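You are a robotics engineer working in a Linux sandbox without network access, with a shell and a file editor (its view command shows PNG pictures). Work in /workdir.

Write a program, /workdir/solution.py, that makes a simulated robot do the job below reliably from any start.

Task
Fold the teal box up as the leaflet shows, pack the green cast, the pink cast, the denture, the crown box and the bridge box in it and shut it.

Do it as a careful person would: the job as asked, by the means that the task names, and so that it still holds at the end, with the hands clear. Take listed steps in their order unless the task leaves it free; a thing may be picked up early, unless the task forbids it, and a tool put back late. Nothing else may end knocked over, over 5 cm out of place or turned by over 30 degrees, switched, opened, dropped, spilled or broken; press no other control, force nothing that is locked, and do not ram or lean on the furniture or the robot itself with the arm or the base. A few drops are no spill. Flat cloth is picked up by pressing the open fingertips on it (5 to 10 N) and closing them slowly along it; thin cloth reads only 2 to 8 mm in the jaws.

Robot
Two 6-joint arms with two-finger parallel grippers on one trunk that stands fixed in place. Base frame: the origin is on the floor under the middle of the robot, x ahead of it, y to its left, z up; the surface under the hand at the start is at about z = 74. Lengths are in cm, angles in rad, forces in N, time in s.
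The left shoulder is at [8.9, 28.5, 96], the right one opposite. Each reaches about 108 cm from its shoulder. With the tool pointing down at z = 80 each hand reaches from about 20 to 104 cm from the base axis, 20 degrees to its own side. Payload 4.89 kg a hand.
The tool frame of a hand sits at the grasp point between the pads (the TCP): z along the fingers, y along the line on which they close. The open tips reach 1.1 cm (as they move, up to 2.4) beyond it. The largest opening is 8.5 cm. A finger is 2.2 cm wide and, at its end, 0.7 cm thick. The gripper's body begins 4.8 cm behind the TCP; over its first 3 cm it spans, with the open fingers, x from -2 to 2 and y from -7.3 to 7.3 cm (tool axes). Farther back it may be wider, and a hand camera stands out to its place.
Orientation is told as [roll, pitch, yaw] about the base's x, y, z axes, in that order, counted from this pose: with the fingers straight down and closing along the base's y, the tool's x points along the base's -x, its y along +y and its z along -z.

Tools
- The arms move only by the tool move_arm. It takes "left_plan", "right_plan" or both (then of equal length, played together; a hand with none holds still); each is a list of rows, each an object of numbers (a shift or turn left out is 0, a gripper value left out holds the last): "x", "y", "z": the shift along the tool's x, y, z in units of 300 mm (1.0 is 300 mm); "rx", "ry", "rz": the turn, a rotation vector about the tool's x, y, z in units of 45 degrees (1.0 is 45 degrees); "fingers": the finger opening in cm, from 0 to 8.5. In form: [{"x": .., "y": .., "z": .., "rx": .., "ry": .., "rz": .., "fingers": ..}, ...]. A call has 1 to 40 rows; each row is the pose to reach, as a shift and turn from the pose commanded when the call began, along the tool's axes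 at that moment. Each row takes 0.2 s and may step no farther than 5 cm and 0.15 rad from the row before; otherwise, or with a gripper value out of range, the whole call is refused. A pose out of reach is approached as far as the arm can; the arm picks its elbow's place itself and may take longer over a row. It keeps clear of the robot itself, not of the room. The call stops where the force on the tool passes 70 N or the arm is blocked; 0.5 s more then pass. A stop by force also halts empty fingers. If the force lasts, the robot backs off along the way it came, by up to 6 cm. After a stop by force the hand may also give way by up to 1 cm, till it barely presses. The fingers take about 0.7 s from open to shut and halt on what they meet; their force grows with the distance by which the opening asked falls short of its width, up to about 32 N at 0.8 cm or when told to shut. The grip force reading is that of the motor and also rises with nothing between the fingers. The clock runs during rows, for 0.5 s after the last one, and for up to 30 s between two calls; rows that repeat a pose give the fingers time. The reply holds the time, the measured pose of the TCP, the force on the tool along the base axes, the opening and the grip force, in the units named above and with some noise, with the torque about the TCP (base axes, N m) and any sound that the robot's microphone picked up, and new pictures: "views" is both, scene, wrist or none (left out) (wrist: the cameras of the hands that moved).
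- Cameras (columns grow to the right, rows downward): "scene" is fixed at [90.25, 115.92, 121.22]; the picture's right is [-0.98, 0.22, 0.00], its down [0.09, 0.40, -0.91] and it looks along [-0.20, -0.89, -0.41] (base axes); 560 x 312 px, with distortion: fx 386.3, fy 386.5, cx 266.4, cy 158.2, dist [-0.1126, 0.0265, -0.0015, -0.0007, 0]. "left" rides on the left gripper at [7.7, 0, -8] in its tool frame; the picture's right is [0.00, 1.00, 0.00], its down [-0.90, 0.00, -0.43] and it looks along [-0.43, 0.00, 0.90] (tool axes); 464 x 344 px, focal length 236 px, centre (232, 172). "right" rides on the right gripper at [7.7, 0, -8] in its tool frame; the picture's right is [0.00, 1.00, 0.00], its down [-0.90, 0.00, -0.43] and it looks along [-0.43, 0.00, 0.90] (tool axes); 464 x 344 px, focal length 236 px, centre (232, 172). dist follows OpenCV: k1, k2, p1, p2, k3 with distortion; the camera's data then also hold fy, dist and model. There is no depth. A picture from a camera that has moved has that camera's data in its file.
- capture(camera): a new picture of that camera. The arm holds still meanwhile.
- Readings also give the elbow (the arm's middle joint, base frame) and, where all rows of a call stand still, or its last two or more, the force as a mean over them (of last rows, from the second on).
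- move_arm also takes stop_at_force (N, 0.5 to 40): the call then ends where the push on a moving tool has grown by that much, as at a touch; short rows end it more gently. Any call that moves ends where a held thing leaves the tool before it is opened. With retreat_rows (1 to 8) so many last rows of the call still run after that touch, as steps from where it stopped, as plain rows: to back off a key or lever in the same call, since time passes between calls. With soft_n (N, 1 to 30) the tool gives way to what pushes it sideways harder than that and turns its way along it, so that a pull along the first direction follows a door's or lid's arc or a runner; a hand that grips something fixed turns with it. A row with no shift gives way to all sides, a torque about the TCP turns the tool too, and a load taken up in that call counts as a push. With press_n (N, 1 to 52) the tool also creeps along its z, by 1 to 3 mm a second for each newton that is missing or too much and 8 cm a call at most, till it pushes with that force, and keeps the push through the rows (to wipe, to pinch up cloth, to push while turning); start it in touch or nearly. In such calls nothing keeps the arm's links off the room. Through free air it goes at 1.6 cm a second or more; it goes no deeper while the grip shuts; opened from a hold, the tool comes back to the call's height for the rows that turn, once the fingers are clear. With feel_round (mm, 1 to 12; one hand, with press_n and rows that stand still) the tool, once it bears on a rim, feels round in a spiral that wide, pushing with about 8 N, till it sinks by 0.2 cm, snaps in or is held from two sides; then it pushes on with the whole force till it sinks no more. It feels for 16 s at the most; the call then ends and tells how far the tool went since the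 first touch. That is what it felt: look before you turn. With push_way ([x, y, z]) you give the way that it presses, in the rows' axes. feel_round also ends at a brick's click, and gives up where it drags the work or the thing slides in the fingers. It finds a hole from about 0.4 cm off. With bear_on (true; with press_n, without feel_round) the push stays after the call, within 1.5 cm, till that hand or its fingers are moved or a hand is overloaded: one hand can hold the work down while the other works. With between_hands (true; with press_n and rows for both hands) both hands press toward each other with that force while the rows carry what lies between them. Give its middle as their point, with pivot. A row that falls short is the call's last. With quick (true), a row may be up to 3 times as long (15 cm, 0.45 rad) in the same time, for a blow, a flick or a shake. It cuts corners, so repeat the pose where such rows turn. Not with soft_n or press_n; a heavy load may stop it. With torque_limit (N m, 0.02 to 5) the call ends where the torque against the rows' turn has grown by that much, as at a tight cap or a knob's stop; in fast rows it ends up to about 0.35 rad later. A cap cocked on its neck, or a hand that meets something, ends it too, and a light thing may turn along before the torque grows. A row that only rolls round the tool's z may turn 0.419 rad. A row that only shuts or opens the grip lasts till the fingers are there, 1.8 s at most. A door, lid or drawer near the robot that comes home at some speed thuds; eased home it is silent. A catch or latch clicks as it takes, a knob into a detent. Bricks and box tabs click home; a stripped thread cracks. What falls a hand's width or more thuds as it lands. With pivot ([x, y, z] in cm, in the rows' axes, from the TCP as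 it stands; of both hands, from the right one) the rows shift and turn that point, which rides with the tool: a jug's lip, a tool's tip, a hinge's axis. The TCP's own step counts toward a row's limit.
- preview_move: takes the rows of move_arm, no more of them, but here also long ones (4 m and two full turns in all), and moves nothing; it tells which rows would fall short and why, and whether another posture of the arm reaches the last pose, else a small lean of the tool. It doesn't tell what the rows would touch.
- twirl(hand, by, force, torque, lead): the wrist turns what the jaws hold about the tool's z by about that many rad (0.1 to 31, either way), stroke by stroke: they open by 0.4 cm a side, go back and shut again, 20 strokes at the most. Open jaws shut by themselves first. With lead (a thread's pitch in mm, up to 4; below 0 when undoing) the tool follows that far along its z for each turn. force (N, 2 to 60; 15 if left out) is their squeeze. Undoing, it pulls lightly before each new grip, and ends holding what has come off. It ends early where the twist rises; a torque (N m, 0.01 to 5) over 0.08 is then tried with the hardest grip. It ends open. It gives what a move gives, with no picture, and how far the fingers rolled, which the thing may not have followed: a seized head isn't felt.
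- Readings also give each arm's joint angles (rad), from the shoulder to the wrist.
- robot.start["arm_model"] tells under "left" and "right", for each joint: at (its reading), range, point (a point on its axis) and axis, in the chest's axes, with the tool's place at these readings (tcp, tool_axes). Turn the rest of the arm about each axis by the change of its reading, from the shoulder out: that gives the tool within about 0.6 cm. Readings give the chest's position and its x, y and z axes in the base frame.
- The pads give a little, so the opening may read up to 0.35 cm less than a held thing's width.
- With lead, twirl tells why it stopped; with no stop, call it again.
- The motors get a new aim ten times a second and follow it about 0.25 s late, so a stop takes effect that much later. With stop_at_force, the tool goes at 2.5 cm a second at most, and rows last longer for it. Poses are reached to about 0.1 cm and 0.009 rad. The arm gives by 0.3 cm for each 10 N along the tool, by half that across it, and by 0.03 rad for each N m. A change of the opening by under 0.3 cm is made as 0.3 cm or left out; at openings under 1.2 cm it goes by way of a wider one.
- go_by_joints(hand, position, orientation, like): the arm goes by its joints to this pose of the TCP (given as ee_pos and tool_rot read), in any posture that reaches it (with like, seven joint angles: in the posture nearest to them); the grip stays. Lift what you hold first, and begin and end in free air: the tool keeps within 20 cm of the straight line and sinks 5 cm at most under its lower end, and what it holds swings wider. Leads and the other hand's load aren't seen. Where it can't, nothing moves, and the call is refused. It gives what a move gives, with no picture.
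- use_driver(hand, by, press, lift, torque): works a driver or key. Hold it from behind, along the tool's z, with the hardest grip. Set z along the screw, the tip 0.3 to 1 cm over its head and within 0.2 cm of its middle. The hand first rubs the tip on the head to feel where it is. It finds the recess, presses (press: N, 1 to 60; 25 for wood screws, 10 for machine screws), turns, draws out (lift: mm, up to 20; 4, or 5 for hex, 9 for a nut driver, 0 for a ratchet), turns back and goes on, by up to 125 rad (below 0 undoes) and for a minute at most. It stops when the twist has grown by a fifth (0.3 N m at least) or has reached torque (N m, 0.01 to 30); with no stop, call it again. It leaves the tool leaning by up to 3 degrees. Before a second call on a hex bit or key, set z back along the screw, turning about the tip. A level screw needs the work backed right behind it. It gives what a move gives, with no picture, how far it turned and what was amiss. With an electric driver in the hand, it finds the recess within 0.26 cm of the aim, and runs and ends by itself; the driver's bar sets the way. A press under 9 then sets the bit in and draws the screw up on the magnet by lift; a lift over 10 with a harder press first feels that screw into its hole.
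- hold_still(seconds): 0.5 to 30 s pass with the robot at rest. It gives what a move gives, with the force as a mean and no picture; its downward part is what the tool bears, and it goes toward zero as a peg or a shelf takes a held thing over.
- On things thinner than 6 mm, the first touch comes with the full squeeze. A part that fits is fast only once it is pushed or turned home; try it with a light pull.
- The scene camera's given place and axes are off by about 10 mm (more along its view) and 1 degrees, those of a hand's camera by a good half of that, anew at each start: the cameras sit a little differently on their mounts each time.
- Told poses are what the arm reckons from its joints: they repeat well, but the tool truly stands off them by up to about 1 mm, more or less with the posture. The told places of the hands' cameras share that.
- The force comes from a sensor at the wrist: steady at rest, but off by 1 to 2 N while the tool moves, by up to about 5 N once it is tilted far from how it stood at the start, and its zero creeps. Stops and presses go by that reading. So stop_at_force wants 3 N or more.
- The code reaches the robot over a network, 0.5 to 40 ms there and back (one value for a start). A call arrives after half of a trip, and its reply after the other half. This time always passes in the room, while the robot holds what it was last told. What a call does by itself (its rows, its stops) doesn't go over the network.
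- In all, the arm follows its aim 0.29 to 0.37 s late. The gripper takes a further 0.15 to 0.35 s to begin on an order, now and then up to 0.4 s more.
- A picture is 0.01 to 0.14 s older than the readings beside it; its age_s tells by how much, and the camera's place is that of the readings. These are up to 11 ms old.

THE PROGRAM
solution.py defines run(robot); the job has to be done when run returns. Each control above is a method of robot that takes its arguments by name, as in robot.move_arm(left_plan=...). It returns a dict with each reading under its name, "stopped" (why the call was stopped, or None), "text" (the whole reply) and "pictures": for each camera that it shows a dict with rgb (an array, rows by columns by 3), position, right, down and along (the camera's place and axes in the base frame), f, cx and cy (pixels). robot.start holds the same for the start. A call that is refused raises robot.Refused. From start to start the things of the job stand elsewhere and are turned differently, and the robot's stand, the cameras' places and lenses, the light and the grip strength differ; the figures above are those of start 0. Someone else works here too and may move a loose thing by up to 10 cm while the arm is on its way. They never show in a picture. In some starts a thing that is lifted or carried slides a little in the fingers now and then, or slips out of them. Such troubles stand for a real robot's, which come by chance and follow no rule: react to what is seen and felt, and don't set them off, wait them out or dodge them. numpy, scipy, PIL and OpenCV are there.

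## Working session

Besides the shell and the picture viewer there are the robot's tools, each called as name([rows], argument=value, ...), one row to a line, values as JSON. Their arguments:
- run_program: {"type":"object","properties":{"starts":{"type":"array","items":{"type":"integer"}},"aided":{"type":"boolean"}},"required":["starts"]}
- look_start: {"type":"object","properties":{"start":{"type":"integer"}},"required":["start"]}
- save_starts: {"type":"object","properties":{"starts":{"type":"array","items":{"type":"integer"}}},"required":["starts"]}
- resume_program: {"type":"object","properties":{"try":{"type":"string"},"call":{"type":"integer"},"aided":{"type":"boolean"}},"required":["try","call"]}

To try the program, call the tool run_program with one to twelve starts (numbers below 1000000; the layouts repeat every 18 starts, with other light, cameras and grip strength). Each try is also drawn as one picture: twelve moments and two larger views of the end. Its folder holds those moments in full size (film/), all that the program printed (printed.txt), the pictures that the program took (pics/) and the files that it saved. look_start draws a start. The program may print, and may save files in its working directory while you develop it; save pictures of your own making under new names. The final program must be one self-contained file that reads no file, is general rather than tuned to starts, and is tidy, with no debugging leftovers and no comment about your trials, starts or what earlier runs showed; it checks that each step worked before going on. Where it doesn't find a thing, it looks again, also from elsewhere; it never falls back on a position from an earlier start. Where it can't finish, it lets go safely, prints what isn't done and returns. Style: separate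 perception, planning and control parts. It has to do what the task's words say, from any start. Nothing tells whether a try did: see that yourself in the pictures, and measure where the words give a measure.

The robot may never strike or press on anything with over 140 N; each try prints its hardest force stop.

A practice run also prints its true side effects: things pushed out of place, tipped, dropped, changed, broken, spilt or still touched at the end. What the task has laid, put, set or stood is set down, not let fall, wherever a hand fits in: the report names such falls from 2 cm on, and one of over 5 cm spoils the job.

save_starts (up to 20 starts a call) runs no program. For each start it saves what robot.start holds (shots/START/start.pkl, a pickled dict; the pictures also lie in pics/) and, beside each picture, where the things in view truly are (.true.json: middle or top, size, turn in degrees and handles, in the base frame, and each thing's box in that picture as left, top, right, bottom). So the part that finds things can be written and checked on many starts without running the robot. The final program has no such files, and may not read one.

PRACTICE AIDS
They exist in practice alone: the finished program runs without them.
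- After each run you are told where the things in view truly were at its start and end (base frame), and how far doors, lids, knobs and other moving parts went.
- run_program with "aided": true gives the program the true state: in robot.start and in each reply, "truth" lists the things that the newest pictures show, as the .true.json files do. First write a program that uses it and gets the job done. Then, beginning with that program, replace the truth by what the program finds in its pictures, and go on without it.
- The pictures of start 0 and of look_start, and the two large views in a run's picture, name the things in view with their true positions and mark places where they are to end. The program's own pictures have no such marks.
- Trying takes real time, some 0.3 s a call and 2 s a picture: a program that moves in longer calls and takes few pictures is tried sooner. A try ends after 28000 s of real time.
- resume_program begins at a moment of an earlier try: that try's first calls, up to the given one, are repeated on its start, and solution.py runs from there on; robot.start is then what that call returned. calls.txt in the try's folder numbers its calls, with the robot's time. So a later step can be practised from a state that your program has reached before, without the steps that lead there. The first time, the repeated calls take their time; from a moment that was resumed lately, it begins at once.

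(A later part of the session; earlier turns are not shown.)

```bash
cd /workdir && cat dev/src/d_control.py dev/src/e_lookout.py dev/src/g_run.py; cat dev/v4.py; cat dev/go.py; cat dev/h.py dev/aid.py
```

```text
# ======================================================================================
# Control
# ======================================================================================

TOOL_DOWN = np.diag([-1.0, 1.0, -1.0])
FAST, CARRYING, SLOW, GENTLE = 4.5, 3.0, 1.5, 0.6
MOST_ROWS = 40
GIVE = 0.03


class Hands:
    """Moves the two hands through absolute waypoints: (pose, finger gap), either may be None."""

    def __init__(self, robot):
        self.robot = robot
        self.reply, self.clicks = robot.start, 0
        self.aim = {hand: self.where(hand) for hand in SIDE}
        self.gap = {hand: min(self.opening(hand), WIDE_OPEN) for hand in SIDE}

    def where(self, hand):
        rotation = Rotation.from_euler("xyz", self.reply[f"{hand}_tool_rot"]).as_matrix()
        return pose(self.reply[f"{hand}_ee_pos"], rotation @ TOOL_DOWN)

    def force(self, hand):
        return np.array(self.reply[f"{hand}_force"], float)

    def opening(self, hand):
        return float(self.reply[f"{hand}_finger_gap"])

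    def joints(self, hand):
        return np.array(self.reply[f"{hand}_joint angles"], float)

    def _sample(self, ways, step):
        """Cuts the hands' ways into rows that reach their n-th waypoints together."""
        rows = {hand: [] for hand in ways}
        now = {hand: (self.aim[hand], self.gap[hand]) for hand in ways}
        turn_step = min(0.14, 0.14 * step)
        for index in range(max(len(way) for way in ways.values())):
            goals, count = {}, 1
            for hand, way in ways.items():
                goal, gap = way[min(index, len(way) - 1)]
                goal = now[hand][0] if goal is None else goal
                goals[hand] = (goal, now[hand][1] if gap is None else gap)
                count = max(count, np.linalg.norm((goal - now[hand][0])[:3, 3]) / step,
                            np.linalg.norm(turn_between(now[hand][0], goal)) / turn_step)
            count = int(np.ceil(count - 1e-6))
            for hand, (goal, gap) in goals.items():
                rows[hand] += [(blend(now[hand][0], goal, k / count), gap) for k in range(1, count + 1)]
            now = goals
        return rows

    def _plan(self, hand, rows):
        plan = []
        for goal, gap in rows:
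            change = inverse(self.aim[hand]) @ goal
            values = [*change[:3, 3] / 30, *turn_between(np.eye(4), change) / (np.pi / 4), gap]
            plan.append(dict(zip(("x", "y", "z", "rx", "ry", "rz", "fingers"), map(float, values))))
        return plan

    def _call(self, rows, **options):
        plans = {f"{hand}_plan": self._plan(hand, part) for hand, part in rows.items()}
        self.reply = self.robot.move_arm(**plans, **options)
        self.clicks += str(self.reply.get("heard")).count("click")
        for hand, part in rows.items():
            self.aim[hand], self.gap[hand] = part[-1]

    def _settle(self, hand, free):
        """Keeps the record of the commanded pose true; tells whether the hand arrived."""
        actual = self.where(hand)
        off = np.linalg.norm((actual - self.aim[hand])[:3, 3])
        askew = np.linalg.norm(turn_between(actual, self.aim[hand]))
        arrived = off < 2.0 and askew < 0.08 and not self.reply["stopped"]
        if not arrived:
            self.aim[hand] = actual
        elif free:
            self.aim[hand] = blend(self.aim[hand], actual, 1.0 if off > 0.15 or askew > 0.012 else 0.3)
        return arrived

    def follow(self, ways, step=FAST, free=True, carrying=False, **options):
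        """Runs the ways of one or both hands; tells whether they got to their ends."""
        rows = self._sample(ways, step)
        while all(rows.values()):
            self._call({hand: part[:MOST_ROWS] for hand, part in rows.items()}, **options)
            parted = re.search(r"row (\d+).*left the tool", self.reply["stopped"] or "")
            last = all(len(part) <= MOST_ROWS for part in rows.values())
            arrived = all([self._settle(hand, free and last) for hand in rows])
            if parted and not carrying:
                done = int(parted.group(1)) - 1
                rows = self._sample({hand: part[done:] for hand, part in rows.items()}, step)
            elif arrived:
                rows = {hand: part[MOST_ROWS:] for hand, part in rows.items()}
            else:
                return False
        return True

    def move(self, hand, way, step=FAST, free=True, **options):
        if not self.follow({hand: way}, step, free, **options):
            raise Failure(f"the {hand} hand did not get through ({self.reply['stopped']})")

    def move_both(self, ways, step=FAST, free=True):
        if not self.follow(ways, step, free):
            raise Failure(f"the hands did not get through ({self.reply['stopped']})")

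    def work(self, hand, way, step=SLOW):
        """A move in touch with the work."""
        self.move(hand, way, step, free=False)

    def creep(self, ways, newtons=8.0):
        """Moves slowly and stops at a touch; tells whether the way was free."""
        return self.follow(ways, SLOW, free=False, stop_at_force=newtons)

    def travel(self, hand, goal, gap=None):
        self.move(hand, plan_travel(hand, self.aim[hand], goal, gap))

    def lift(self, hand, height):
        self.move(hand, [(shifted(self.aim[hand], height * Z), None)])

    def set_gap(self, hand, gap):
        self.work(hand, [(None, gap)] * 5)

    def press(self, hand, newtons, **options):
        """Presses straight down with a set force."""
        down = self.aim[hand][:3, :3].T @ -Z
        self._call({hand: [(self.aim[hand], self.gap[hand])] * 5},
                   press_n=newtons, push_way=[float(v) for v in down], **options)
        if self.reply["stopped"]:
            self.aim[hand] = self.where(hand)
            raise Failure(f"the {hand} hand could not press ({self.reply['stopped']})")
        sunk = self.where(hand)[2, 3] - GIVE * newtons - self.aim[hand][2, 3]
        self.aim[hand] = shifted(self.aim[hand], sunk * Z)

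    def drag(self, ways, newtons):
        """Runs ways while the fingertips press down with a set force."""
        down = self.aim[next(iter(ways))][:3, :3].T @ -Z
        self.follow(ways, SLOW, free=False, press_n=newtons, push_way=[float(v) for v in down])
        self.aim.update({hand: shifted(self.where(hand), -GIVE * newtons * Z) for hand in ways})

    def release(self):
        """Both hands loosen their grip and back away along their fingers."""
        for hand in SIDE:
            here = (self.where(hand), min(self.opening(hand) + 1.5, WIDE_OPEN))
            self.follow({hand: [here] * 4 + [backed_off(here, 6)]}, SLOW)

    def wait(self, seconds):
        self.reply = self.robot.hold_still(seconds=seconds)

    def picture(self, camera):
        return self.robot.capture(camera=camera)["pictures"][camera]
class Lookout:
    """Points the hands' cameras and keeps what they have shown."""

    def __init__(self, hands):
        self.hands = hands
        self.mounts = {hand: np.zeros(6) for hand in SIDE}
        self.sightings = []
        self.box = self.bench = None
        self.things = {}

    def view(self, hand):
        picture = self.hands.picture(hand)
        return View(hand, picture, self.hands.where(hand), self.hands.opening(hand), self.mounts)

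    def give_room(self, hand):
        """Takes the other hand out of this one's way."""
        other = OTHER[hand]
        if np.linalg.norm((self.hands.aim[other] - plan_rest(other))[:3, 3]) > 3:
            self.hands.travel(other, plan_rest(other), WIDE_OPEN)

    def views_from(self, hand, tools):
        self.give_room(hand)
        views = []
        for tool in tools:
            self.hands.follow({hand: plan_travel(hand, self.hands.aim[hand], tool, WIDE_OPEN)})
            views.append(self.view(hand))
        return views

    def others(self, name):
        return [thing for thing in self.things.values() if thing.name != name]

    # ---- The scene as a whole ----

    def survey(self):
        """Finds the blank, the table, the leaflet and the things, and how the cameras sit."""
        views = []
        for aside in (0, -1, 1):
            for hand in ("right", "left"):
                views += self.views_from(hand, plan_scan(hand, aside))
            blank = find_blank(views)
            if blank is None:
                continue
            for hand in SIDE:
                views += self.views_from(hand, plan_blank_views(hand, blank))
            self.box = find_blank(views) or blank
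            self.calibrate(views)
            self.bench = Bench(find_table(views, self.box), find_leaflet(views, self.box))
            if self.bench.leaflet is not None:
                break
        if self.box is None:
            raise Failure("the teal blank was not found")
        for name in KINDS:
            if not self.spot(name, views, afresh=True):
                self.search(name)

    def calibrate(self, views):
        self.sightings.append((fit_box(views, self.box), views))
        self.box = calibrate(self.mounts, self.sightings)[-1]

    # ---- The things ----

    def spot(self, name, views, afresh=False):
        """Looks for a thing, unless afresh only where no other one is known; tells whether it was there."""
        known = [thing for thing in self.others(name) if is_inside(thing, self.box) or not afresh]
        for thing in find_things(views, name, TABLE, known):
            in_reach = min(stretch(hand, thing.place) for hand in SIDE) < TILTED_REACH + 12
            if thing.misfit < 0.6 and in_reach and clearance(self.bench.top, thing.place) < 2:
                if lies_on(thing, self.box):
                    thing = min(find_things(views, name, TABLE + CARD, known) or [thing],
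                                key=lambda other: np.linalg.norm(other.place - thing.place))
                self.things[name] = thing
                return True
        return False

    def search(self, name, afresh=True):
        """Looks round where a thing was last, and then all over the table; what it was mistaken for is sought anew."""
        if name in self.things:
            place = self.things[name].place
            hand = hand_for(place)
            lean = np.interp(stretch(hand, place), (70, 105), (0, 30))
            for distance, twist in ((42, 0), (36, 70), (36, -70)):
                if self.spot(name, self.views_from(hand, [plan_view(hand, place, distance, twist, lean)])):
                    return
        for aside in (-1, 1, 0):
            for hand in ("right", "left"):
                if self.spot(name, self.views_from(hand, plan_scan(hand, aside)), afresh):
                    for other in self.others(name):
                        if np.linalg.norm(other.place - self.things[name].place) < 2.5:
                            del self.things[other.name]
                            self.search(other.name, afresh=False)
                    return
        raise Failure(f"the {name} was not found")

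    # ---- The box ----

    def follow_blank(self, hands, expected):
        views = [self.view(hand) for hand in hands]
        self.box = fit_box(views, search_box(views, expected, 12, 30))

    def standby(self, hand):
        return placed(self.box.frame, [plan_standby(hand, self.box.lid_up)])[0]

    def go_to_standby(self):
        for hand in SIDE:
            self.hands.travel(hand, *self.standby(hand))

    def look_at_box(self, ranges):
        """Both cameras look at the box from their standby, and from elsewhere if it isn't there."""
        for _ in range(3):
            views = [self.view(hand) for hand in SIDE]
            before, self.box = self.box, locate_box(views, self.box, ranges)
            if mismatch(views, self.box) > POOR_MATCH:
                views = [view for hand in SIDE for view in self.views_from(hand, plan_blank_views(hand, before))]
                self.box = locate_box(views, before, ranges)
            elif is_near(self.box.frame, before.frame):
                return
            self.go_to_standby()
        raise Failure("the box was not found")

    def find_box_again(self):
        self.go_to_standby()
        self.look_at_box({"back wall": (24, 72)} if self.box.angles else {})

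    def has_box_stayed(self, view):
        return mismatch([view], self.box) < POOR_MATCH

    def look_into_box(self, hand):
        """Sees where the things in the box lie, and looks for those that aren't there."""
        def look():
            self.give_room(hand)
            self.hands.travel(hand, plan_inside_view(self.hands.aim[hand], self.box), WIDE_OPEN)
            return self.view(hand)

        names = [name for name, thing in self.things.items() if is_inside(thing, self.box)]
        view, before = look(), self.box
        if not self.has_box_stayed(view):
            self.find_box_again()
            for name in names:
                self.things[name] = self.things[name].moved(self.box.frame @ inverse(before.frame))
            view = look()
        for name in names:
            if not self.spot(name, [view]):
                self.search(name)
def run(robot):
    job = Job(robot)
    to_do = {"making room": job.make_room, "folding the box": job.folder.fold, "packing": job.pack,
             "shutting the box": job.folder.shut}
    try:
        for name, step in list(to_do.items()):
            step()
            del to_do[name]
        print("The box is folded, packed and shut.")
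    except (Failure, robot.Refused) as trouble:
        print(f"Stopped: {trouble}. Not done: {', '.join(to_do)}. Not packed: {', '.join(job.unpacked()) or 'nothing'}.")
        job.stop_safely()
def main(job,tag):
    H=job.hands; L=job.lookout; F=job.folder; N=['left wing','back wall','lid']
    old=H._call
    def logged(rows,**o):
        old(rows,**o)
        if LOGON[0]: rep(H,L.box.frame,f"{len(next(iter(rows.values())))}r",['left'],N)
    LOGON=[0]; H._call=logged; holding=plan_hold("right", 3.5, -0.5, 18, gap=6)
    work=F.work
    def split(step=SLOW,**w):
        way=w.get('left',[])
        if len(way)>10:
            for a,b in((0,5),(5,8),(8,11),(11,99)): work(step,left=way[a:b])
        else: work(step,**w)
    F.work=split
    for k in range(int(CFG.get('n',3))):
        print('=====',k); oldc=F.come_down
        def cd(*a): oldc(*a); H.picture('left'); LOGON[0]=1
        F.come_down=cd; F.scoop('left',WING_EDGE,holding); F.come_down=oldc; LOGON[0]=0
        work(left=[beside(plan_scoop(WING_EDGE,.6)[-1],-2.5,0,0)]); F.withdraw('left'); L.look_at_box({'back wall':(0,30)})
"""python3 dev/go.py [run_folder tag] [k=v ...] [extra.py]: dev build, optionally resuming at a mark"""
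import sys,json,subprocess
a=[x for x in sys.argv[1:] if '=' not in x and not x.endswith('.py')]; t=''
if a:
    st=[m for m in map(json.loads,open(f'/workdir/runs/{a[0]}/marks.jsonl')) if m['tag']==a[1]][-1]; t+=f'STATE={st!r}\n'; print('resume runs/'+a[0],'call',st['n'])
for x in sys.argv[1:]:
    if '=' in x: k,v=x.split('='); t+=f'CFG[{k!r}]={v!r}\n'
open('/workdir/dev/_tail.py','w').write(t+'\n')
subprocess.run(['python3','/workdir/dev/build.py','aid.py','h.py','_tail.py']+[x for x in sys.argv[1:] if x.endswith('.py')])
# ---- dev harness: logs perception against the truth, saves views ----
import os,time,traceback
LOG=[]; CFG=dict(box_truth=False,verbose=False)
def truth_thing(T,name):
    t=T.get(name); return None if t is None else Thing(name,*t['centre'][:2],t['foot_top_z'][0],t['yaw'])
def save(tag,views,**k):
    with open('log.pkl','ab') as f: pickle.dump(dict(tag=tag,views=[v.raw for v in views],mounts={h:m.copy() for h,m in views[0].mounts.items()} if views else None,**k),f)
def stamp(s): return f"[{s.hands.robot.n} t={s.hands.reply.get('time_s',0):.0f}]"
def angs(a): return ' '.join(f'{SH[n]}={a[n]:.0f}' for n in SH if abs(a.get(n,0))>.6)
class DevLookout(Lookout):
    def view(s,hand):
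        p=s.hands.picture(hand); T=things(s.hands.robot.last); s.hands.robot.T.update(T)
        v=View(hand,p,s.hands.where(hand),s.hands.opening(hand),s.mounts)
        v.raw=(hand,{k:p[k] for k in('rgb','position','right','down','along','f','cx','cy')},s.hands.where(hand),s.hands.opening(hand),T); return v
    def boxerr(s,tag,views,**k):
        T={}
        for v in views: T.update(v.raw[4])
        if 'teal box' not in T: print(stamp(s),tag,'box',np.round([s.box.x,s.box.y,s.box.yaw],1),angs(s.box.angles)); save(tag,views,box=vars(s.box),**k); return
        F=true_box({'truth':list(T.values())}); d=inverse(F)@s.box.frame; A=dict(s.hands.robot.ang)
        print(stamp(s),tag,f'box {F[0,3]:.1f},{F[1,3]:.1f},{yaw_of(F):.1f} err {d[0,3]:.2f},{d[1,3]:.2f},{yaw_of(d):.1f}','| true',angs(A),'| seen',angs({n:s.box.angles[n] for n in k.get('ranges') or ()}))
        save(tag,views,box=vars(s.box),true=(F[0,3],F[1,3],yaw_of(F),A),**k)
        if CFG['box_truth'] and tag=='look': s.box=Box(F[0,3],F[1,3],yaw_of(F),{n:a for n,a in A.items() if abs(a)>1.5 or n in s.box.angles})
    def calibrate(s,views):
        super().calibrate(views); s.boxerr('calib',views); print('   mounts',*s.mounts.values())
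    def follow_blank(s,hands,expected):
        s.kept=[]; old=s.view; s.view=lambda h:(s.kept.append(old(h)),s.kept[-1])[1]
        super().follow_blank(hands,expected); del s.view; print('   expected',np.round([expected.x,expected.y,expected.yaw],1),list(hands),end=' '); s.boxerr('blank',s.kept)
    def look_at_box(s,ranges=None):
        before=vars(s.box); s.kept=[]; old=s.view; s.view=lambda h:(s.kept.append(old(h)),s.kept[-1])[1]
        try: super().look_at_box(ranges)
        finally: del s.view; s.boxerr('look',s.kept[-2:],ranges=ranges,before=before); print(f'    mm {mismatch(s.kept[-2:],s.box):.2f} {len(s.kept)}v') if len(s.kept)>2 or mismatch(s.kept,s.box)>.06 else 0
    def has_box_stayed(s,view):
        m=mismatch([view],s.box); save('stayed',[view],box=vars(s.box))
        if m>.1: print(f'    stayed mm {m:.2f}')
        return super().has_box_stayed(view)
    def spot(s,name,views,afresh=False):
        ok=super().spot(name,views,afresh); T={}
        for v in views: T.update(v.raw[4])
        t=truth_thing(T,name); o=f'{stamp(s)} spot {name} {len(views)}v'
        if t: o+=f" true {t.x:.1f},{t.y:.1f},{t.z:.1f},{t.yaw:.0f} tilt {T[name]['tilt']}"
        if ok:
            f=s.things[name]; o+=(f' err {f.x-t.x:.2f},{f.y-t.y:.2f},{wrap(f.yaw-t.yaw,KINDS[name].symmetry):.0f}' if t else f' at {f.x:.1f},{f.y:.1f},{f.yaw:.0f}')+f' m{f.misfit:.2f}'
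            if is_inside(f,s.box): d=inverse(packed_frame(name,s.box))@(t or f).frame; o+=f' inbox {d[0,3]:.2f},{d[1,3]:.2f},{wrap(yaw_of(d),KINDS[name].symmetry):.0f} mis {misplacement(f,s.box):.2f}'
        else: o+=' NOT FOUND'
        print(o)
        if len(views)==1: save('spot',views,name=name,box=vars(s.box))
        return ok
class DevCarrier(Carrier):
    def inhand(s,tag,name,tr,pic):
        if pic: save(tag,[s.lookout.view(tr.hand)],name=name)
        T=things(s.hands.robot.last); o=f'{stamp(s)}   {tag} {tr.hand[0]} gap {s.hands.opening(tr.hand):.2f}'
        if name in T: o+=f" intool {np.round(apply(inverse(s.hands.where(tr.hand)),T[name]['centre']),2)} yaw {wrap(T[name]['yaw']-yaw_of(s.hands.where(tr.hand))):.0f} tilt {T[name]['tilt']}"
        print(o)
    def carry(s,name,tr):
        s.inhand('taken',name,tr,False); ok=super().carry(name,tr); s.inhand('carried' if ok else 'LOST',name,tr,not ok); return ok
    def take(s,tr):
        ok=super().take(tr)
        if not ok: print(stamp(s),'TAKE FAILED',s.hands.opening(tr.hand),np.round((s.hands.where(tr.hand)-tr.take)[:3,3],2))
        return ok
    def set_down(s,tr):
        d=super().set_down(tr); print(stamp(s),f'  down {d:.2f}'); return d
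class DevFolder(Folder):
    def work(s,step=SLOW,**ways):
        super().work(step,**ways)
        if CFG['verbose']: rep(s.hands,s.lookout.box.frame,'     w',list(ways))
def dev_job(robot,n=0,state=None):
    robot=Counted(robot,n); robot.T={}
    job=Job(robot); job.lookout=DevLookout(job.hands); job.carrier=DevCarrier(job.hands,job.lookout); job.folder=DevFolder(job.hands,job.lookout)
    if state:
        L=job.lookout; L.mounts.update({h:np.array(m) for h,m in state['mounts'].items()}); L.box=Box(**state['box']); L.bench=Bench(*map(np.array,state['bench'])); L.things={t['name']:Thing(**t) for t in state['things']}
        job.hands.aim={h:np.array(a) for h,a in state['aim'].items()}; job.hands.gap=dict(state['gap']); job.hands.clicks=state['clicks']; robot.ang=dict(state['ang'])
    return job
def mark(job,tag):
    import json
    L=job.lookout; H=job.hands
    st=dict(n=H.robot.n,tag=tag,mounts={h:m.tolist() for h,m in L.mounts.items()},box=vars(L.box),bench=[L.bench.top.tolist(),None if L.bench.leaflet is None else L.bench.leaflet.tolist()],things=[vars(t) for t in L.things.values()],aim={h:a.tolist() for h,a in H.aim.items()},gap=H.gap,clicks=H.clicks,ang=H.robot.ang)
    with open('marks.jsonl','a') as f: f.write(json.dumps(st,default=float)+'\n')
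    print(stamp(job),'==== MARK',tag,time.strftime('%H:%M:%S'))

import contextlib,sys
def run(robot):
    with open('out.txt','w',buffering=1) as f, contextlib.redirect_stdout(f):
        st=globals().get('STATE'); job=dev_job(robot,st['n'] if st else 0,st)
        try: main(job,st['tag'] if st else None)
        except Exception: traceback.print_exc(file=f)
def stages(job):
    F=job.folder
    def ready(): job.lookout.calibrate([job.lookout.view(h) for h in SIDE])
    return [('room',job.make_room),('ready',ready),('sides',lambda:[F.fold_side(h) for h in('right','left')]),('ears',lambda:[F.fold_ear(h,'front') for h in('right','left')]),
      ('raised',F.raise_front),('front',F.roll_front),('backears',lambda:[F.fold_ear(h,'back') for h in('right','left')]),('wings',F.fold_wings),('flap',F.fold_flap),
      ('packed',lambda:job.pack()),('shut',F.shut)]
def main(job,tag):
    S=stages(job); names=[n for n,_ in S]
    for n,f in S[names.index(tag)+1 if tag else 0:names.index(CFG.get('last','shut'))+1]: f(); mark(job,n)
# ---- dev aids ----
import pickle
np.set_printoptions(suppress=True,linewidth=220,precision=2)
SH={'left side':'LS','right side':'RS','left front ear':'LFE','right front ear':'RFE','left back ear':'LBE','right back ear':'RBE','front wall':'FW','wall top':'WT','inner wall':'IW','back wall':'BW','lid':'LID','flap':'FLAP','left wing':'LW','right wing':'RW'}
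def tname(n): return 'teal box '+{'flap':'lid flap','left wing':'left lid wing','right wing':'right lid wing'}.get(n,n)
def things(r):
    t=r.get('truth') or []
    if isinstance(t,dict): t=t.get('things',t)
    return {x['name']:x for x in t}
class Counted:
    def __init__(s,robot,n=0): s.r=robot; s.n=n; s.start=robot.start; s.Refused=robot.Refused; s.last=robot.start; s.ang={}; s.at={}
    def __getattr__(s,k):
        f=getattr(s.r,k)
        def g(**a):
            r=f(**a); s.n+=1
            if k!='preview_move':
                s.last=r; T=things(r)
                s.ang.update({n:T[tname(n)]['now'] for n in SH if tname(n) in T})
                for n in list(KINDS)+['teal box']:
                    if n not in T: continue
                    p=np.array(T[n]['centre'],float); q=s.at.get(n); s.at[n]=p
                    near=min([np.linalg.norm(np.array(r[h+'_ee_pos'])-p) for h in SIDE if h+'_ee_pos' in r] or [99])
                    if q is not None and np.linalg.norm(p-q)>1 and near>(15 if n=='teal box' else 4.5) and s.ang.get('lid',0)<10: print('   MOVED',s.n,n,q,p,'tilt',T[n]['tilt'],f'hand {near:.0f}')
                if r.get('heard'): print('   HEARD',s.n,r['heard'])
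                if r.get('stopped') and 'as much as was asked' not in r['stopped']: print('   STOPPED',s.n,r['stopped'][:110])
            return r
        return g
def true_box(r):
    T=things(r); b=T['teal box']; ang={n:T[tname(n)]['now'] for n in SH if tname(n) in T}
    P=[((0,0,.15),b['centre'])]
    for n in ang:
        p=PANELS[n]; q=p.parent; ok=True
        while q!='floor':
            ok&=q in ang; q=PANELS[q].parent
        if ok and 'wing' not in n: P.append((apply(panel_pose(p.parent,ang),vec(*p.crease,.15)),T[tname(n)]['pivot']))
    A=np.array([a for a,_ in P],float); B=np.array([a for _,a in P],float)
    s=least_squares(lambda v:np.r_[(apply(flat_pose(v[0],v[1],74,v[2]),A)-B)[:,:2].ravel(),.1*wrap(v[2]-b['yaw'])],[*b['centre'][:2],b['yaw']])
    return flat_pose(s.x[0],s.x[1],74,s.x[2])
def rep(H,box,tag,hands=('left','right'),names=None):
    r=H.robot.last; T=things(r); o=f"[{H.robot.n}] {tag} t={H.reply.get('time_s',0):.0f}"
    if 'teal box' in T:
        d=inverse(box)@true_box(r); o+=f" box {d[0,3]:.2f},{d[1,3]:.2f},{yaw_of(d):.1f} z{T['teal box']['centre'][2]} tl{T['teal box']['tilt']}"
    for h in hands:
        t=apply(inverse(box)@H.where(h),(0,0,tip_reach(min(8.5,H.opening(h)))))
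        o+=f" |{h[0]} {np.round(t,2)} F{np.round(box[:3,:3].T@H.force(h),1)} M{np.round(box[:3,:3].T@np.array(H.reply[h+'_moment'])*100)} g{H.opening(h):.2f}"
    o+=' | '+' '.join(f"{SH[n]}={T[tname(n)]['now']:.0f}" for n in (names or SH) if tname(n) in T and (names or abs(T[tname(n)]['now'])>.6))
    print(o)
def raised(w,dz): return (shifted(w[0],dz*Z),w[1])
```

```bash
cd /workdir && cat dev/src/c_planning.py | sed -n 1,330p
```

```text
# ======================================================================================
# Planning
# ======================================================================================
# A way is a list of waypoints; a waypoint is (tool pose, finger gap).  The ways for folding
# and shutting are given in the box frame.


def placed(frame, way):
    return [(frame @ tool, gap) for tool, gap in way]


def beside(waypoint, x, y, z):
    return shifted(waypoint[0], vec(x, y, z)), waypoint[1]


def above(waypoint, height):
    return beside(waypoint, 0, 0, height)


def backed_off(waypoint, distance):
    return waypoint[0] @ pose((0, 0, -distance)), waypoint[1]


def half_turned(waypoint):
    return waypoint[0] @ pose(rotation=turn(Z, 180)), waypoint[1]


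# ---- Getting about ----

UPRIGHT_REACH = 87.0
TRAVEL_HEIGHT = TABLE + 27
TWIST_RANGE = {"left": (-153, 182), "right": (-181, 150)}


def homeward(hand, point):
    return (ARM_BASE[hand] - point) * (1, 1, 0)


def stretch(hand, point):
    return np.linalg.norm(homeward(hand, point), axis=-1)


def hand_for(point):
    """The right hand if it reaches a point with its fingers upright, else the nearer hand."""
    return "right" if stretch("right", point) < UPRIGHT_REACH else min(SIDE, key=lambda hand: stretch(hand, point))


def posture(hand, tool):
    """A tool pose as seven numbers: its place, its tilt and its twist, both counted from home.

    The tilt is a rotation vector; the twist is zero when the camera is on the side of the arm's base.
    """
    axes = turn(Z, -bearing(homeward(hand, tool[:3, 3]))) @ tool[:3, :3]
    axis = np.cross(-Z, axes[:, 2])
    tilt = axis / max(np.linalg.norm(axis), 1e-9) * np.arctan2(np.linalg.norm(axis), -axes[2, 2])
    middle = np.mean(TWIST_RANGE[hand])
    twist = wrap(bearing(rotation_of(-tilt) @ axes[:, 0]) - middle) + middle
    return np.concatenate([tool[:3, 3], tilt, [twist]])


def tool_from_posture(hand, values):
    place, tilt, twist = values[:3], values[3:6], values[6]
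    return pose(place, turn(Z, bearing(homeward(hand, place))) @ rotation_of(tilt) @ tool_axes(heading(twist)))


def twist_room(hand, tool):
    """How far the wrist is from the nearer end of its turn."""
    (least, most), twist = TWIST_RANGE[hand], posture(hand, tool)[6]
    return min(twist - least, most - twist)


def plan_swing(hand, start, goal, gap=None):
    """A straight way on which the wrist turns the way round that its joint allows."""
    a, b = posture(hand, start), posture(hand, goal)
    return [(tool_from_posture(hand, a + share * (b - a)), gap)
            for share in steps(0, 1, 1 / (1 + abs(b - a)[6] // 50))[1:]]


def plan_travel(hand, start, goal, gap=None):
    """A way to a pose that passes over whatever stands on the table."""
    def lifted(tool):
        home, rise = homeward(hand, tool[:3, 3]), excess(TRAVEL_HEIGHT, tool[2, 3])
        return shifted(tool, rise * Z + unit(home) * min(rise, excess(np.linalg.norm(home), 80)))

    if np.linalg.norm((goal - start)[:2, 3]) < 12 and np.linalg.norm(turn_between(start, goal)) < 0.5:
        return [(goal, gap)]
    return [(lifted(start), None)] + plan_swing(hand, lifted(start), lifted(goal), gap) + [(goal, gap)]


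def plan_view(hand, target, distance, twist=0.0, lean=0.0):
    """The tool pose from which the hand's camera sees a point, clear of the fingers."""
    home = unit(homeward(hand, target))
    axes = tool_axes(turn(Z, twist) @ home, lean, home)
    return tool_at(target, axes, CAMERA_PLACE + distance * vec(-0.15, 0, 0.99))


def plan_scan(hand, aside=0.0):
    """Views of the part of the table that lies before a hand; another aside gives other views."""
    looks = {"right": ((42, -5, 52, -35, 0), (66, -22, 50, -15, 5), (92, -5, 58, -15, 32)),
             "left": ((58, 25, 52, 15, 0), (85, 35, 50, 0, 12), (106, 55, 50, 0, 32))}[hand]
    return [plan_view(hand, vec(x - 4 * abs(aside), y + 10 * aside, TABLE), distance, twist + 50 * aside, lean)
            for x, y, distance, twist, lean in looks]


def plan_blank_views(hand, blank):
    """Two views of the whole blank, with the camera turned about."""
    middle = apply(blank.frame, (0, 5, 0))
    lean = np.interp(stretch(hand, middle), (60, 85, 110), (0, 22, 42))
    return [plan_view(hand, middle, 48, twist, lean) for twist in (-80, 70)]


def plan_inside_view(tool, box):
    """The camera above the box's middle, where no wall hides anything; the tool is not turned."""
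    return tool_at(apply(box.frame, (0, -1, 0)), tool_axes(tool[:3, 0] * (1, 1, 0)), CAMERA_PLACE + (-5.8, 0, 28))


def plan_rest(hand):
    return pose((40, -SIDE[hand] * 52, TABLE + 38), tool_axes(-X))


def plan_standby(hand, lid_up=False):
    """Above and beside the box, with all of it in the camera's view."""
    x, y, z = (14, 7, 32) if lid_up else (17, 2, 25)
    return pose((SIDE[hand] * x, y, z), tool_axes(SIDE[hand] * X)), WIDE_OPEN


# ---- Picking up a flat panel ----

SCOOP_LEAN = 30.0


@dataclass(frozen=True)
class Edge:
    """A free edge of the flat blank at which a panel is picked up.

    Both fingers end up under the panel, or astride it.
    """
    middle: tuple
    outward: tuple
    gap: float
    lift: float
    astride: bool = False


def side_edge(hand):
    return Edge((SIDE[hand] * 15.05, 0.0), (SIDE[hand], 0), WIDE_OPEN, 0.6)


FRONT_EDGE = Edge((0.0, -19.5), (0, -1), 5.0, 0.9)
WING_EDGE = Edge((-13.65, 23.0), (-1, 0), 4.6, 0.9, astride=True)


def edge_pose(edge, lifter, bearer, lean=0.0):
    """Both fingertips beside an edge, each given as (way in past the edge, height)."""
    outward = vec(*edge.outward, 0)
    along = np.cross(-Z, outward)
    half = edge.gap / 2 + PAD_THICKNESS / 2
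    tips = (bearer, lifter) if edge.astride else (lifter, bearer)
    a, b = (vec(*edge.middle, height) - inward * outward + s * half * along
            for s, (inward, height) in zip((1, -1), tips))
    y = unit(a - b)
    z = tool_axes(outward, lean)[:, 2]
    z = unit(z - y * (z @ y))
    axes = np.column_stack([np.cross(y, z), y, z])
    return tool_at((a + b) / 2, axes, (-FINGER_HALF_WIDTH, 0, tip_reach(edge.gap))), edge.gap


def plan_bite(edge, bite):
    """One fingertip on the table, pushed against the edge by this much."""
    return edge_pose(edge, (bite, 0.0), (bite - 0.5, 0.0))


def plan_scoop(edge, bite):
    """One fingertip lifts the edge a little by friction; the other one gets under it."""
    clear = bite - 0.5
    lifted, waiting, under = (bite + 0.05, edge.lift), (clear, 0.0), (bite + 0.05, 0.0)
    then, last = ((clear - 0.2, 1.0), (clear - 0.4, 1.3)) if edge.astride else ((clear, 0.6), (bite, 1.15))
    return ([edge_pose(edge, (bite + 0.02, edge.lift / 2), waiting)] + [edge_pose(edge, lifted, waiting)] * 4
            + [edge_pose(edge, lifted, under)] * 3
            + [edge_pose(edge, (clear, edge.lift), under)] * 3
            + [edge_pose(edge, then, (bite + 0.15, 0.6), SCOOP_LEAN / 2),
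               edge_pose(edge, last, (bite + 0.35, 1.15), SCOOP_LEAN)])


# ---- Folding ----

def plan_hold(hand, x, y, lean=0.0, toward=None, gap=WIDE_OPEN):
    """The fingertips on the box's floor."""
    axes = tool_axes(SIDE[hand] * X, lean, toward)
    return tips_against(vec(x, y, CARD), Z, axes, gap), gap


FRONT_HOLD = plan_hold("left", -3.5, 5.5, 25, unit((-1, 1, 0)), 0.0)


def carry_panel(name, edge, angles, lean, overlap):
    """The fingers' sides bear a panel's edge; once it is steep, their tips push its outer face."""
    frame = panel_pose(name, angles)
    axes = tool_axes(vec(*edge.outward, 0), lean)
    corner = apply(frame, vec(*edge.middle, 0))
    down_the_face, normal = frame[:3, :3] @ -vec(*edge.outward, 0), frame[:3, :3] @ -Z
    along = axes[:, 2] if axes[:, 2] @ normal > 0 and normal[2] < 0 else down_the_face
    return tool_at(corner + overlap * along, axes, (-FINGER_HALF_WIDTH, 0, tip_reach(edge.gap))), edge.gap


def push_panel(name, angles, point, axes, gap):
    """The fingertips against the outer face of a panel, at a point given in the flat blank."""
    frame = panel_pose(name, angles)
    return tips_against(apply(frame, vec(*point, 0)), frame[:3, :3] @ -Z, axes, gap), gap


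def plan_side(hand, first, last):
    name, edge, s = f"{hand} side", side_edge(hand), SIDE[hand]
    way = []
    for angle in steps(first, last, 8):
        if angle < 100:
            overlap = np.interp(angle, (20, 50, 100), (0.7, 1.1, 0.8))
            way.append(carry_panel(name, edge, {name: angle}, SCOOP_LEAN, overlap))
        else:
            axes = tool_axes(s * X, np.interp(angle, (100, 150), (SCOOP_LEAN, 5)))
            way.append(push_panel(name, {name: angle}, (s * 13.9, 0), axes, edge.gap))
    return way


def plan_ear(hand, end, first, last):
    """The shut fingers push an ear round its upright crease."""
    s, e = SIDE[hand], -1 if end == "front" else 1
    name = f"{hand} {end} ear"
    axes = tool_axes(s * X, 10, unit(vec(s, e, 0)))
    return [push_panel(name, {f"{hand} side": np.interp(angle, (70, 130), (90, 88)), name: angle},
                       (s * 11.7, e * 11.7), axes, 0.0) for angle in steps(first, last, 10)]


def front_angles(total):
    """How the three creases of the front share a turn of the inner wall that is pushed at its end.

    While the inner wall presses the ears down, the front wall is drawn out a little, so that
    the sides can come upright behind it.
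    """
    marks = (0, 35, 102, 117, 150, 172, 190, 210, 240, 255, 270)
    wall = np.interp(total, marks, (0, 15, 90, 90, 90, 89, 89, 90, 90, 90, 90))
    top = np.interp(total, marks, (0, 10, 6, 14, 46, 69, 86, 96, 96, 94, 90))
    return {"front wall": wall, "wall top": top, "inner wall": total - wall - top}


def plan_front(first, last, last_lean=SCOOP_LEAN):
    """The fingers bear the front wall by the inner wall's edge."""
    totals = steps(first, last, 6)
    return [carry_panel("inner wall", FRONT_EDGE, front_angles(total), lean,
                        np.interp(total, (20, 60, 100), (1.0, 1.6, 1.0)))
            for total, lean in zip(totals, np.linspace(SCOOP_LEAN, last_lean, len(totals)))]


def plan_roll(first, last):
    """One finger rolls the inner wall over while the other one backs the front wall."""
    way = []
    for total in steps(first, last, 5):
        frame = panel_pose("inner wall", front_angles(total))
        reach = np.interp(total, (100, 150, 185, 215, 245), (18.5, 17.9, 17.6, 18.1, 18.9))
        point, normal = apply(frame, vec(0, -reach, 0)), frame[:3, :3] @ -Z
        axes = tool_axes(X, np.interp(total, (45, 100, 120, 180), (8, SCOOP_LEAN, SCOOP_LEAN, 0)), -Y)
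        inward = -axes[:, 1]
        corners = [-0.35 * inward, 0.35 * inward, 0.95 * inward - 0.65 * axes[:, 2]]
        tip = point + normal * max(-corner @ normal for corner in corners) - 0.35 * inward
        gap = 5.0 if total < 205 else tip[1] + np.interp(total, (205, 235), (9.4, 8.4))
        way.append((tool_at(tip, axes, (0, -gap / 2, tip_reach(gap))), gap))
    return way


def astride_front(gap, height):
    """One finger against the outside of the front wall, the other one in the box."""
    return tips_at(vec(0, max(gap, 0.95) / 2 - 8.35, height), tool_axes(X), max(gap, 1.0)), gap


def on_wall_top(x, lean=0.0):
    return tips_against(vec(x, -7.75, 5.8), Z, tool_axes(X, lean, -Y), 0.0), 0.0


def plan_raise_lid(first, last):
    """The rear finger bears the left wing, and with it the lid and the back wall."""
    way, gap = [], WING_EDGE.gap
    for angle in steps(first, last, 6):
        edge = apply(panel_pose("left wing", {"back wall": angle}), vec(-13.65, 25.0, 0))
        axes = turn(Z, np.interp(angle, (25, 50), (-14, 0))) @ tool_axes(-X, SCOOP_LEAN)
        overlap = np.interp(angle, (6, 25, 60), (0.9, 1.8, 2.8))
        way.append((tool_at(edge, axes, (-FINGER_HALF_WIDTH, gap / 2, tip_reach(gap) - overlap)), gap))
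    return way


UPRIGHT = {"back wall": 86, "lid": 4}


def pinch_panel(name, angles, tip, slant, camera, gap):
    """The fingers astride a panel, from the flap's end, their tips at a point of the flat blank."""
    z = -turn(Z, -slant) @ Y
    x = camera * np.cross(-z, Z)
    axes = np.column_stack([x, np.cross(z, x), z])
    return panel_pose(name, angles) @ tips_at(vec(*tip, CARD / 2), axes, CARD), gap


def pinch_wing(hand, angle, gap=0.0, lid=UPRIGHT):
    s = SIDE[hand]
    return pinch_panel(f"{hand} wing", {**lid, f"{hand} wing": angle}, (s * 11.6, 23.3), s * 25, s, gap)


def pinch_flap(angles, gap=0.0):
    return pinch_panel("flap", angles, (-3.5, 29.8), -20, -1, gap)


def plan_flap(start, first, last):
    """The pinching fingers turn the flap and let the back wall settle where it is out of the way."""
    return [pinch_flap({"flap": angle,
                        "back wall": np.interp(angle, (0, 45), (start["back wall"], 42)),
                        "lid": np.interp(angle, (0, 45), (start["lid"], 8))}) for angle in steps(first, last, 8)]


# ---- Shutting ----

SHUT = {"lid": 84, "left wing": 65, "right wing": 65, "flap": 42}


def lid_angles(total):
    return {"back wall": min(total, 89), "lid": max(0, total - 89)}


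def plan_sweep(first, last):
    """The open fingers stand behind the lid's far crease and bring it up and over."""
    way, gap = [], 4.0
    for total in steps(first, last, 8):
        crease = apply(panel_pose("lid", lid_angles(total)), vec(-3.5, 28.85, 0))
```

```bash
cd /workdir && cat dev/src/c_planning.py | sed -n 330,662p
```

```text
        crease = apply(panel_pose("lid", lid_angles(total)), vec(-3.5, 28.85, 0))
        axes = tool_axes(-Y, np.interp(total, (30, 70, 100, 130), (28, 5, -4, -10)), Y)
        if total < 95:
            way.append((tool_at(crease, axes, (FINGER_HALF_WIDTH + 0.1, 0, tip_reach(gap) - 1.8)), gap))
        else:
            way.append(push_panel("lid", lid_angles(total), (-3.5, 27.4), axes, gap))
    return way


def cup_crease(name, lid, place, reach, depth, fold, slant=0.0):
    """One fingertip on the outer face of a panel, the other on that of the panel it hangs from.

    The wrist slants along the crease toward the flap's end, or toward the right side.
    """
    panel = PANELS[name]
    outward = vec(*panel.outward, 0)
    along = np.abs(np.cross(outward, Z))
    crease = vec(*panel.crease, 0) * (1 - along) + place * along
    on_parent = crease - reach * outward
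    on_panel = (crease + (depth * cos(fold) + CARD / 2 * sin(fold)) * outward
                + (depth * sin(fold) + CARD / 2 * (1 - cos(fold))) * Z)
    inward = np.cross(np.cross(outward, Z), unit(on_panel - on_parent))
    z, x = cos(slant) * inward - sin(slant) * along, sin(slant) * inward + cos(slant) * along
    gap = np.linalg.norm(on_panel - on_parent)
    local = tool_at((on_panel + on_parent) / 2, np.column_stack([x, np.cross(z, x), z]),
                    (FINGER_HALF_WIDTH * np.sign(slant), 0, tip_reach(gap)))
    return panel_pose(panel.parent, lid_angles(89 + lid)) @ local, gap


def cup_wing(hand, lid, fold):
    return cup_crease(f"{hand} wing", lid, 24.8, 4.0, 2.6, fold, 42)


def cup_flap(lid, fold):
    return cup_crease("flap", lid, 1.0, 4.0, 2.3, fold)


def cup_back(lid):
    return half_turned(cup_crease("lid", lid, -3.0, 2.5, 3.0, lid - 4))


# ---- Where to work, and how to get the blank there ----

BLANK_MIDDLE = vec(0, 6.8, 0)
BLANK_OUTLINE = hull([corner for panel in PANELS.values() for corner in panel.outline])
BLANK_RIM = at_height(outline_samples(BLANK_OUTLINE, 3.0)[0], 0.0)
SCOOP_SITES = at_height(both_halves([(16, -5.5), (16, 5.5), (3.5, -20.5)]) + ((-14.5, 20), (-14.5, 26)), 0.0)
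HAND_ROOM = at_height([(33, -4), (31, 6), (27, 13), (9, 39), (-3, 42)], 0.0)


def spread(poses, points):
    """Points of the box frame in the base frame, for each row (x, y, yaw) of poses."""
    poses = np.asarray(poses, float)[..., None, :]
    moved = (points[:, :2] @ (1, 1j)) * np.exp(1j * np.radians(poses[..., 2])) + poses[..., :2] @ (1, 1j)
    return np.stack([moved.real, moved.imag], axis=-1)


def grid_of(*axes):
    return np.stack(np.meshgrid(*axes), axis=-1).reshape(-1, len(axes))


def choose_work_place(bench):
    """The place at which both hands reach all creases, on the table and clear of the leaflet."""
    poses = grid_of(steps(50, 64, 1), steps(-10, 24, 1), steps(-78, -42, 2))

    def distance(hand, x, y):
        return np.linalg.norm(spread(poses, np.array([(x, y)]))[:, 0] - ARM_BASE[hand][:2], axis=1)

    cost = (excess(distance("left", -3.5, 35), 77) ** 3 + excess(distance("right", 20, -3), 62) ** 3
            + excess(37, distance("left", -25, 0)) ** 3 + excess(31, distance("right", 0, -33)) ** 3
            + 6 * excess(clearance(bench.top, spread(poses, SCOOP_SITES)).max(axis=1), -1.5) ** 2
            + 10 * excess(2, bench.from_leaflet(spread(poses, np.vstack([BLANK_RIM, HAND_ROOM]))).min(axis=1)) ** 2
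            + 0.01 * ((poses - (53, 5, -62)) ** 2).sum(axis=1))
    return Box(*poses[cost.argmin()])


def blank_at(middle, yaw):
    x, y, _ = middle - turn(Z, yaw) @ BLANK_MIDDLE
    return Box(x, y, yaw)


def blank_between(a, b, share):
    """The blank part of the way from one place to another, turning about its middle."""
    first, last = apply(a.frame, BLANK_MIDDLE), apply(b.frame, BLANK_MIDDLE)
    return blank_at(first + share * (last - first), a.yaw + share * wrap(b.yaw - a.yaw))


def blank_sweep(route):
    return [blank_between(a, b, share) for a, b in zip(route, route[1:]) for share in steps(0, 1, 0.1)]


def plan_blank_route(blank, goal, bench):
    """Places for the blank: it is slid to where it has room, turned there and slid to its goal."""
    def route(middle):
        return [blank, blank_at(middle, blank.yaw), blank_at(middle, goal.yaw), goal]

    def cost(middle):
        poses = np.array([(box.x, box.y, box.yaw) for box in blank_sweep(route(middle))])
        rim, middles = spread(poses, BLANK_RIM), spread(poses, BLANK_MIDDLE[None])[:, 0]
        return (20 * (excess(2, bench.from_leaflet(rim).min(axis=1)) ** 2).sum()
                + 0.05 * (excess(clearance(bench.top, rim).max(axis=1), 2) ** 2).sum()
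                + 20 * (excess(clearance(bench.top, middles), -14) ** 2).sum()
                + np.linalg.norm(np.diff(middles, axis=0), axis=1).sum()
                + 0.1 * np.linalg.norm(middle - target) + excess(stretch("right", middle), 86) ** 2)

    target = apply(goal.frame, BLANK_MIDDLE)
    return route(min(target + at_height(grid_of(steps(-12, 15, 3), steps(-9, 21, 3)), 0.0), key=cost))


def plan_press_points(blank, goal):
    """Where the hands press on the blank to slide it: both, if both reach, else the nearer one."""
    halfway = blank_between(blank, goal, 0.5)
    middle = apply(halfway.frame, (0, 3, 0))
    home = unit(sum(unit(homeward(hand, middle)) for hand in SIDE))

    def pressing(hand, sideways):
        outward = SIDE[hand] * np.cross(Z, home)
        axes = tool_axes(outward, 11) if sideways else tool_axes(homeward(hand, middle))
        return inverse(halfway.frame) @ tips_against(middle + sideways * outward + CARD * Z, Z, axes, 0.0), 0.0

    both = {hand: pressing(hand, 11.0) for hand in SIDE}
    if all(stretch(hand, (box.frame @ both[hand][0])[:3, 3]) < 82 for hand in SIDE for box in (blank, goal)):
        return both
    nearer = min(SIDE, key=lambda hand: stretch(hand, middle))
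    return {nearer: pressing(nearer, 0.0)}


def plan_drag(blank, goal, points):
    """The blank's places under the pressing fingertips, which go a little farther as they slip."""
    travel = max(np.linalg.norm(((goal.frame - blank.frame) @ tool)[:3, 3]) for tool, _ in points.values())
    return [blank_between(blank, goal, share) for share in np.linspace(0, 1 + 0.9 / max(travel, 1), 12)]


# ---- Carrying things ----

THING_RADIUS = 3.7
TILTED_REACH = 104.0


@dataclass(frozen=True)
class Obstacle:
    """What a carried thing has to pass over, if it comes nearer to it than the margin."""
    outline: np.ndarray
    height: float
    margin: float


def box_obstacles(box):
    if not box.angles:
        return [Obstacle(hull(apply(box.frame, BLANK_RIM)), CARD, 6.0)]
    body, lid = (hull(apply(box.frame, at_height(both_halves([(x, near), (x, far)]), 0.0)))
                 for x, near, far in ((9.8, -8.3, 14), (13, 17, 33)))
    return [Obstacle(body, 5.9, 7.0), Obstacle(lid, 23.0, 10.5)]


def list_obstacles(box, bench, others):
    leaflet = [] if bench.leaflet is None else [Obstacle(bench.leaflet, 45.0, 5.0)]
    return box_obstacles(box) + leaflet + [Obstacle(hull(thing.corners), 2.6, 6.5) for thing in others]


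def is_over_obstacle(point, obstacles):
    return any(o.height > CARD and clearance(o.outline, point) < o.margin for o in obstacles)


def work_clearance(points, route):
    """How far points keep from where the blank is going to be and from the hands that fold it."""
    room = hull(apply(route[-1].frame, np.vstack([BLANK_RIM * 1.15, at_height([(21, -3), (21, 3)], 0.0)])))
    return np.min([clearance(room, points)]
                  + [clearance(hull(apply(box.frame, BLANK_RIM)), points) for box in blank_sweep(route)], axis=0)


def is_in_the_way(thing, route):
    now = clearance(hull(apply(route[0].frame, BLANK_RIM)), thing.place) if len(route) > 1 else np.inf
    return work_clearance(thing.place, route) < min(THING_RADIUS + 1, now - 0.3)


def is_at_hand(thing, box):
    """Whether the right hand can bring a thing to the box without passing the lid."""
    x, y, _ = apply(inverse(box.frame), thing.place)
    return stretch("right", thing.place) < UPRIGHT_REACH and (x > 15 or y < 10)


def list_spots(route, bench, others):
    """Spots on the table, and for each a measure of the room that a thing would lack there."""
    spots = at_height(grid_of(steps(25, 110, 1.0), steps(-60, 70, 1.0)), TABLE)
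    spots = spots[clearance(bench.top, spots) < -THING_RADIUS]
    lacks = [excess(clearance(bench.top, spots), -7), excess(8, bench.from_leaflet(spots)),
             2 * excess(THING_RADIUS + 2, work_clearance(spots, route))]
    lacks += [excess(11, np.linalg.norm(spots - thing.place, axis=1)) for thing in others]
    return spots, 10 * np.sum(np.square(lacks), axis=0)


def choose_parking_spot(hand, route, bench, others):
    """A free spot to the right of the box; the right hand leaves the nearer ones to the left hand."""
    spots, cost = list_spots(route, bench, others)
    left, right = (stretch(side, spots) for side in SIDE)
    cost += 10 * (excess(right, UPRIGHT_REACH - 5) ** 2 + excess(38, right) ** 2
                  + excess(20, apply(inverse(route[-1].frame), spots)[:, 0]) ** 2)
    cost += left + 100 * excess(left, UPRIGHT_REACH) ** 2 if hand == "left" else np.abs(left - 101)
    return spots[cost.argmin()]


def choose_near_spot(hand, thing, route, bench, others):
    """The free spot next to a far thing that a hand reaches with its fingers upright."""
    spots, cost = list_spots(route, bench, others)
    under_the_hand = spots + 9 * homeward(hand, spots) / stretch(hand, spots)[:, None]
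    for other in others:
        cost += 10 * excess(11, np.linalg.norm(under_the_hand - other.place, axis=1)) ** 2
    cost += np.linalg.norm(spots - thing.place, axis=1) + 8 * excess(stretch(hand, spots), UPRIGHT_REACH - 3)
    return spots[cost.argmin()]


@dataclass(frozen=True)
class Transfer:
    """The tool poses at which a hand takes a thing and sets it down, and the width it should feel."""
    hand: str
    take: np.ndarray
    leave: np.ndarray
    width: float
    play: float = 2.4
    tolerance: float = 0.9
    lift: float = 1.5


def crowding(tool, gap, outlines):
    """How far the open fingers would cut into some outlines."""
    across = np.outer((-1, 1), (gap / 2, gap / 2 + 1.1)).ravel()
    fingers = apply(tool, at_height(grid_of((-FINGER_HALF_WIDTH, 0, FINGER_HALF_WIDTH), across), 0))
    return sum(excess(0.1, clearance(outline, fingers).min()) for outline in outlines)


def surroundings(box, others):
    """The outlines of what stands in the way of the fingers: other things and the box's walls."""
    walls = [hull(apply(box.frame, at_height(grid_of(x, y), 0.0))) for x, y in (
        ((-10.5, -9.3), (-9, 9)), ((9.3, 10.5), (-9, 9)), ((-10, 10), (-9, -7.2)), ((-10, 10), (7.7, 9)))]
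    return [hull(thing.corners) for thing in others] + (walls if box.angles else [])


def plan_upright_transfer(hand, thing, goals, grips, outlines):
    """The easiest way to bring a thing to one of some frames with the fingers upright, or None."""
    options = []
    for grip in grips:
        for spin in range(0, 360, KINDS[thing.name].symmetry):
            for camera in (-90, 90):
                local = tips_at(vec(0, grip.offset, grip.height), tool_axes(heading(grip.across + camera)), grip.width)
                take = thing.frame @ flat_pose(0, 0, 0, spin) @ local
                play = 2.4 if crowding(take, grip.width + 3, outlines) == 0 else 1.0
                crowded = crowding(take, grip.width + play, outlines)
                for rank, goal in enumerate(goals):
                    room = min(twist_room(hand, take), twist_room(hand, goal @ local))
                    if room > 0 and crowded < 0.6:
                        cost = 200 * crowded + 40 * (rank + grips.index(grip)) - min(room, 90)
                        options.append((cost, Transfer(hand, take, goal @ local, grip.width, play)))
    return min(options, key=lambda option: option[0])[1] if options else None


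def plan_drawing_in(hand, thing, spot):
    """The hand, stretched out with its camera on top, draws a far thing in along the table."""
    farthest = max(stretch(hand, thing.place), stretch(hand, spot))
    lean = np.interp(farthest, (UPRIGHT_REACH, TILTED_REACH), (30, 52))
    short = min(excess(stretch(hand, thing.place), TILTED_REACH + 1), 1.5)

    def grasp(point):
        home = unit(homeward(hand, point))
        axes = tool_axes(turn(Z, -SIDE[hand] * 176) @ home, lean, home)
        return tips_at(point + (short - 0.4) * home + (0.4 + FINGER_HALF_WIDTH * sin(lean)) * Z, axes, 6.0)

    return Transfer(hand, grasp(thing.place), grasp(spot), 6.1, tolerance=2.6, lift=0.25)


def packed_frame(name, box):
    x, y, yaw = KINDS[name].place
    return box.frame @ flat_pose(x, y, CARD, yaw)


def lies_on(thing, box):
    """Whether a thing stands on the card rather than on the table."""
    on_blank = not box.angles and clearance(hull(apply(box.frame, BLANK_RIM)), thing.place) < 0
    return on_blank or is_inside(thing, box)


def is_inside(thing, box):
    return bool(box.angles) and np.all(np.abs(apply(inverse(box.frame), thing.place)[:2]) < (9.5, 8.0))


def misplacement(thing, box):
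    """How far a thing's outline sticks out of the one it is to have in the box."""
    return clearance(hull(apply(packed_frame(thing.name, box), KINDS[thing.name].corners)), thing.corners).max()


def plan_parking(thing, route, bench, others):
    """A transfer to a free spot, if possible turned as the thing is to lie in the box; a far thing is drawn in."""
    hand = hand_for(thing.place)
    if stretch(hand, thing.place) > UPRIGHT_REACH:
        return plan_drawing_in(hand, thing, choose_near_spot(hand, thing, route, bench, others))
    spot, yaw = choose_parking_spot(hand, route, bench, others), yaw_of(packed_frame(thing.name, route[-1]))
    goals = [flat_pose(*spot, yaw + change) for change in (0, 50, -50)]
    return plan_upright_transfer(hand, thing, goals, KINDS[thing.name].grips, surroundings(route[0], others))


def plan_packing(thing, box, others):
    """The transfer to a thing's place in the box; None if it has to be set down elsewhere first."""
    if not is_at_hand(thing, box):
        return None
    return plan_upright_transfer("right", thing, [packed_frame(thing.name, box)], KINDS[thing.name].grips[:1],
                                 surroundings(box, others))


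def plan_carry(transfer, bench, obstacles):
    """A low way over the table from where a thing is taken to above where it is set down."""
    first, last = transfer.take[:3, 3], transfer.leave[:3, 3]
    shares = steps(0, 1, 1 / 15)[:, None]

    def track(via):
        points = np.vstack([first + shares * (via - first), via + shares[1:] * (last - via)])
        heights = np.max([np.where(clearance(o.outline, points) < o.margin, o.height, 0) for o in obstacles], axis=0)
        heights = maximum_filter1d(heights, 3)
        return points, heights + np.where(heights > 0, max(transfer.lift, 1.5), transfer.lift)

    def cost(via):
        points, heights = track(via)
        lengths = np.linalg.norm(np.diff(points, axis=0), axis=1)
        risks = 1 + 0.05 * heights ** 2 + excess(clearance(bench.top, points), -6) ** 2
        return lengths @ risks[1:] + excess(stretch(transfer.hand, via), stretch(transfer.hand, first)) ** 2

    middle = (first + last) / 2
    points, heights = track(min(middle + at_height(grid_of(steps(-30, 30, 5), steps(-30, 30, 5)), 0.0), key=cost))
    travelled = np.cumsum(np.linalg.norm(np.diff(points, axis=0, prepend=points[:1]), axis=1))
    a, b = posture(transfer.hand, transfer.take), posture(transfer.hand, transfer.leave)
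    floor = min(first[2], last[2])
    way = [tool_from_posture(transfer.hand, np.concatenate([point[:2], [floor + height], (a + share * (b - a))[3:]]))
           for point, height, share in zip(points, heights, travelled / max(travelled[-1], 1e-6))]
    return [(tool, None) for tool in way]
```

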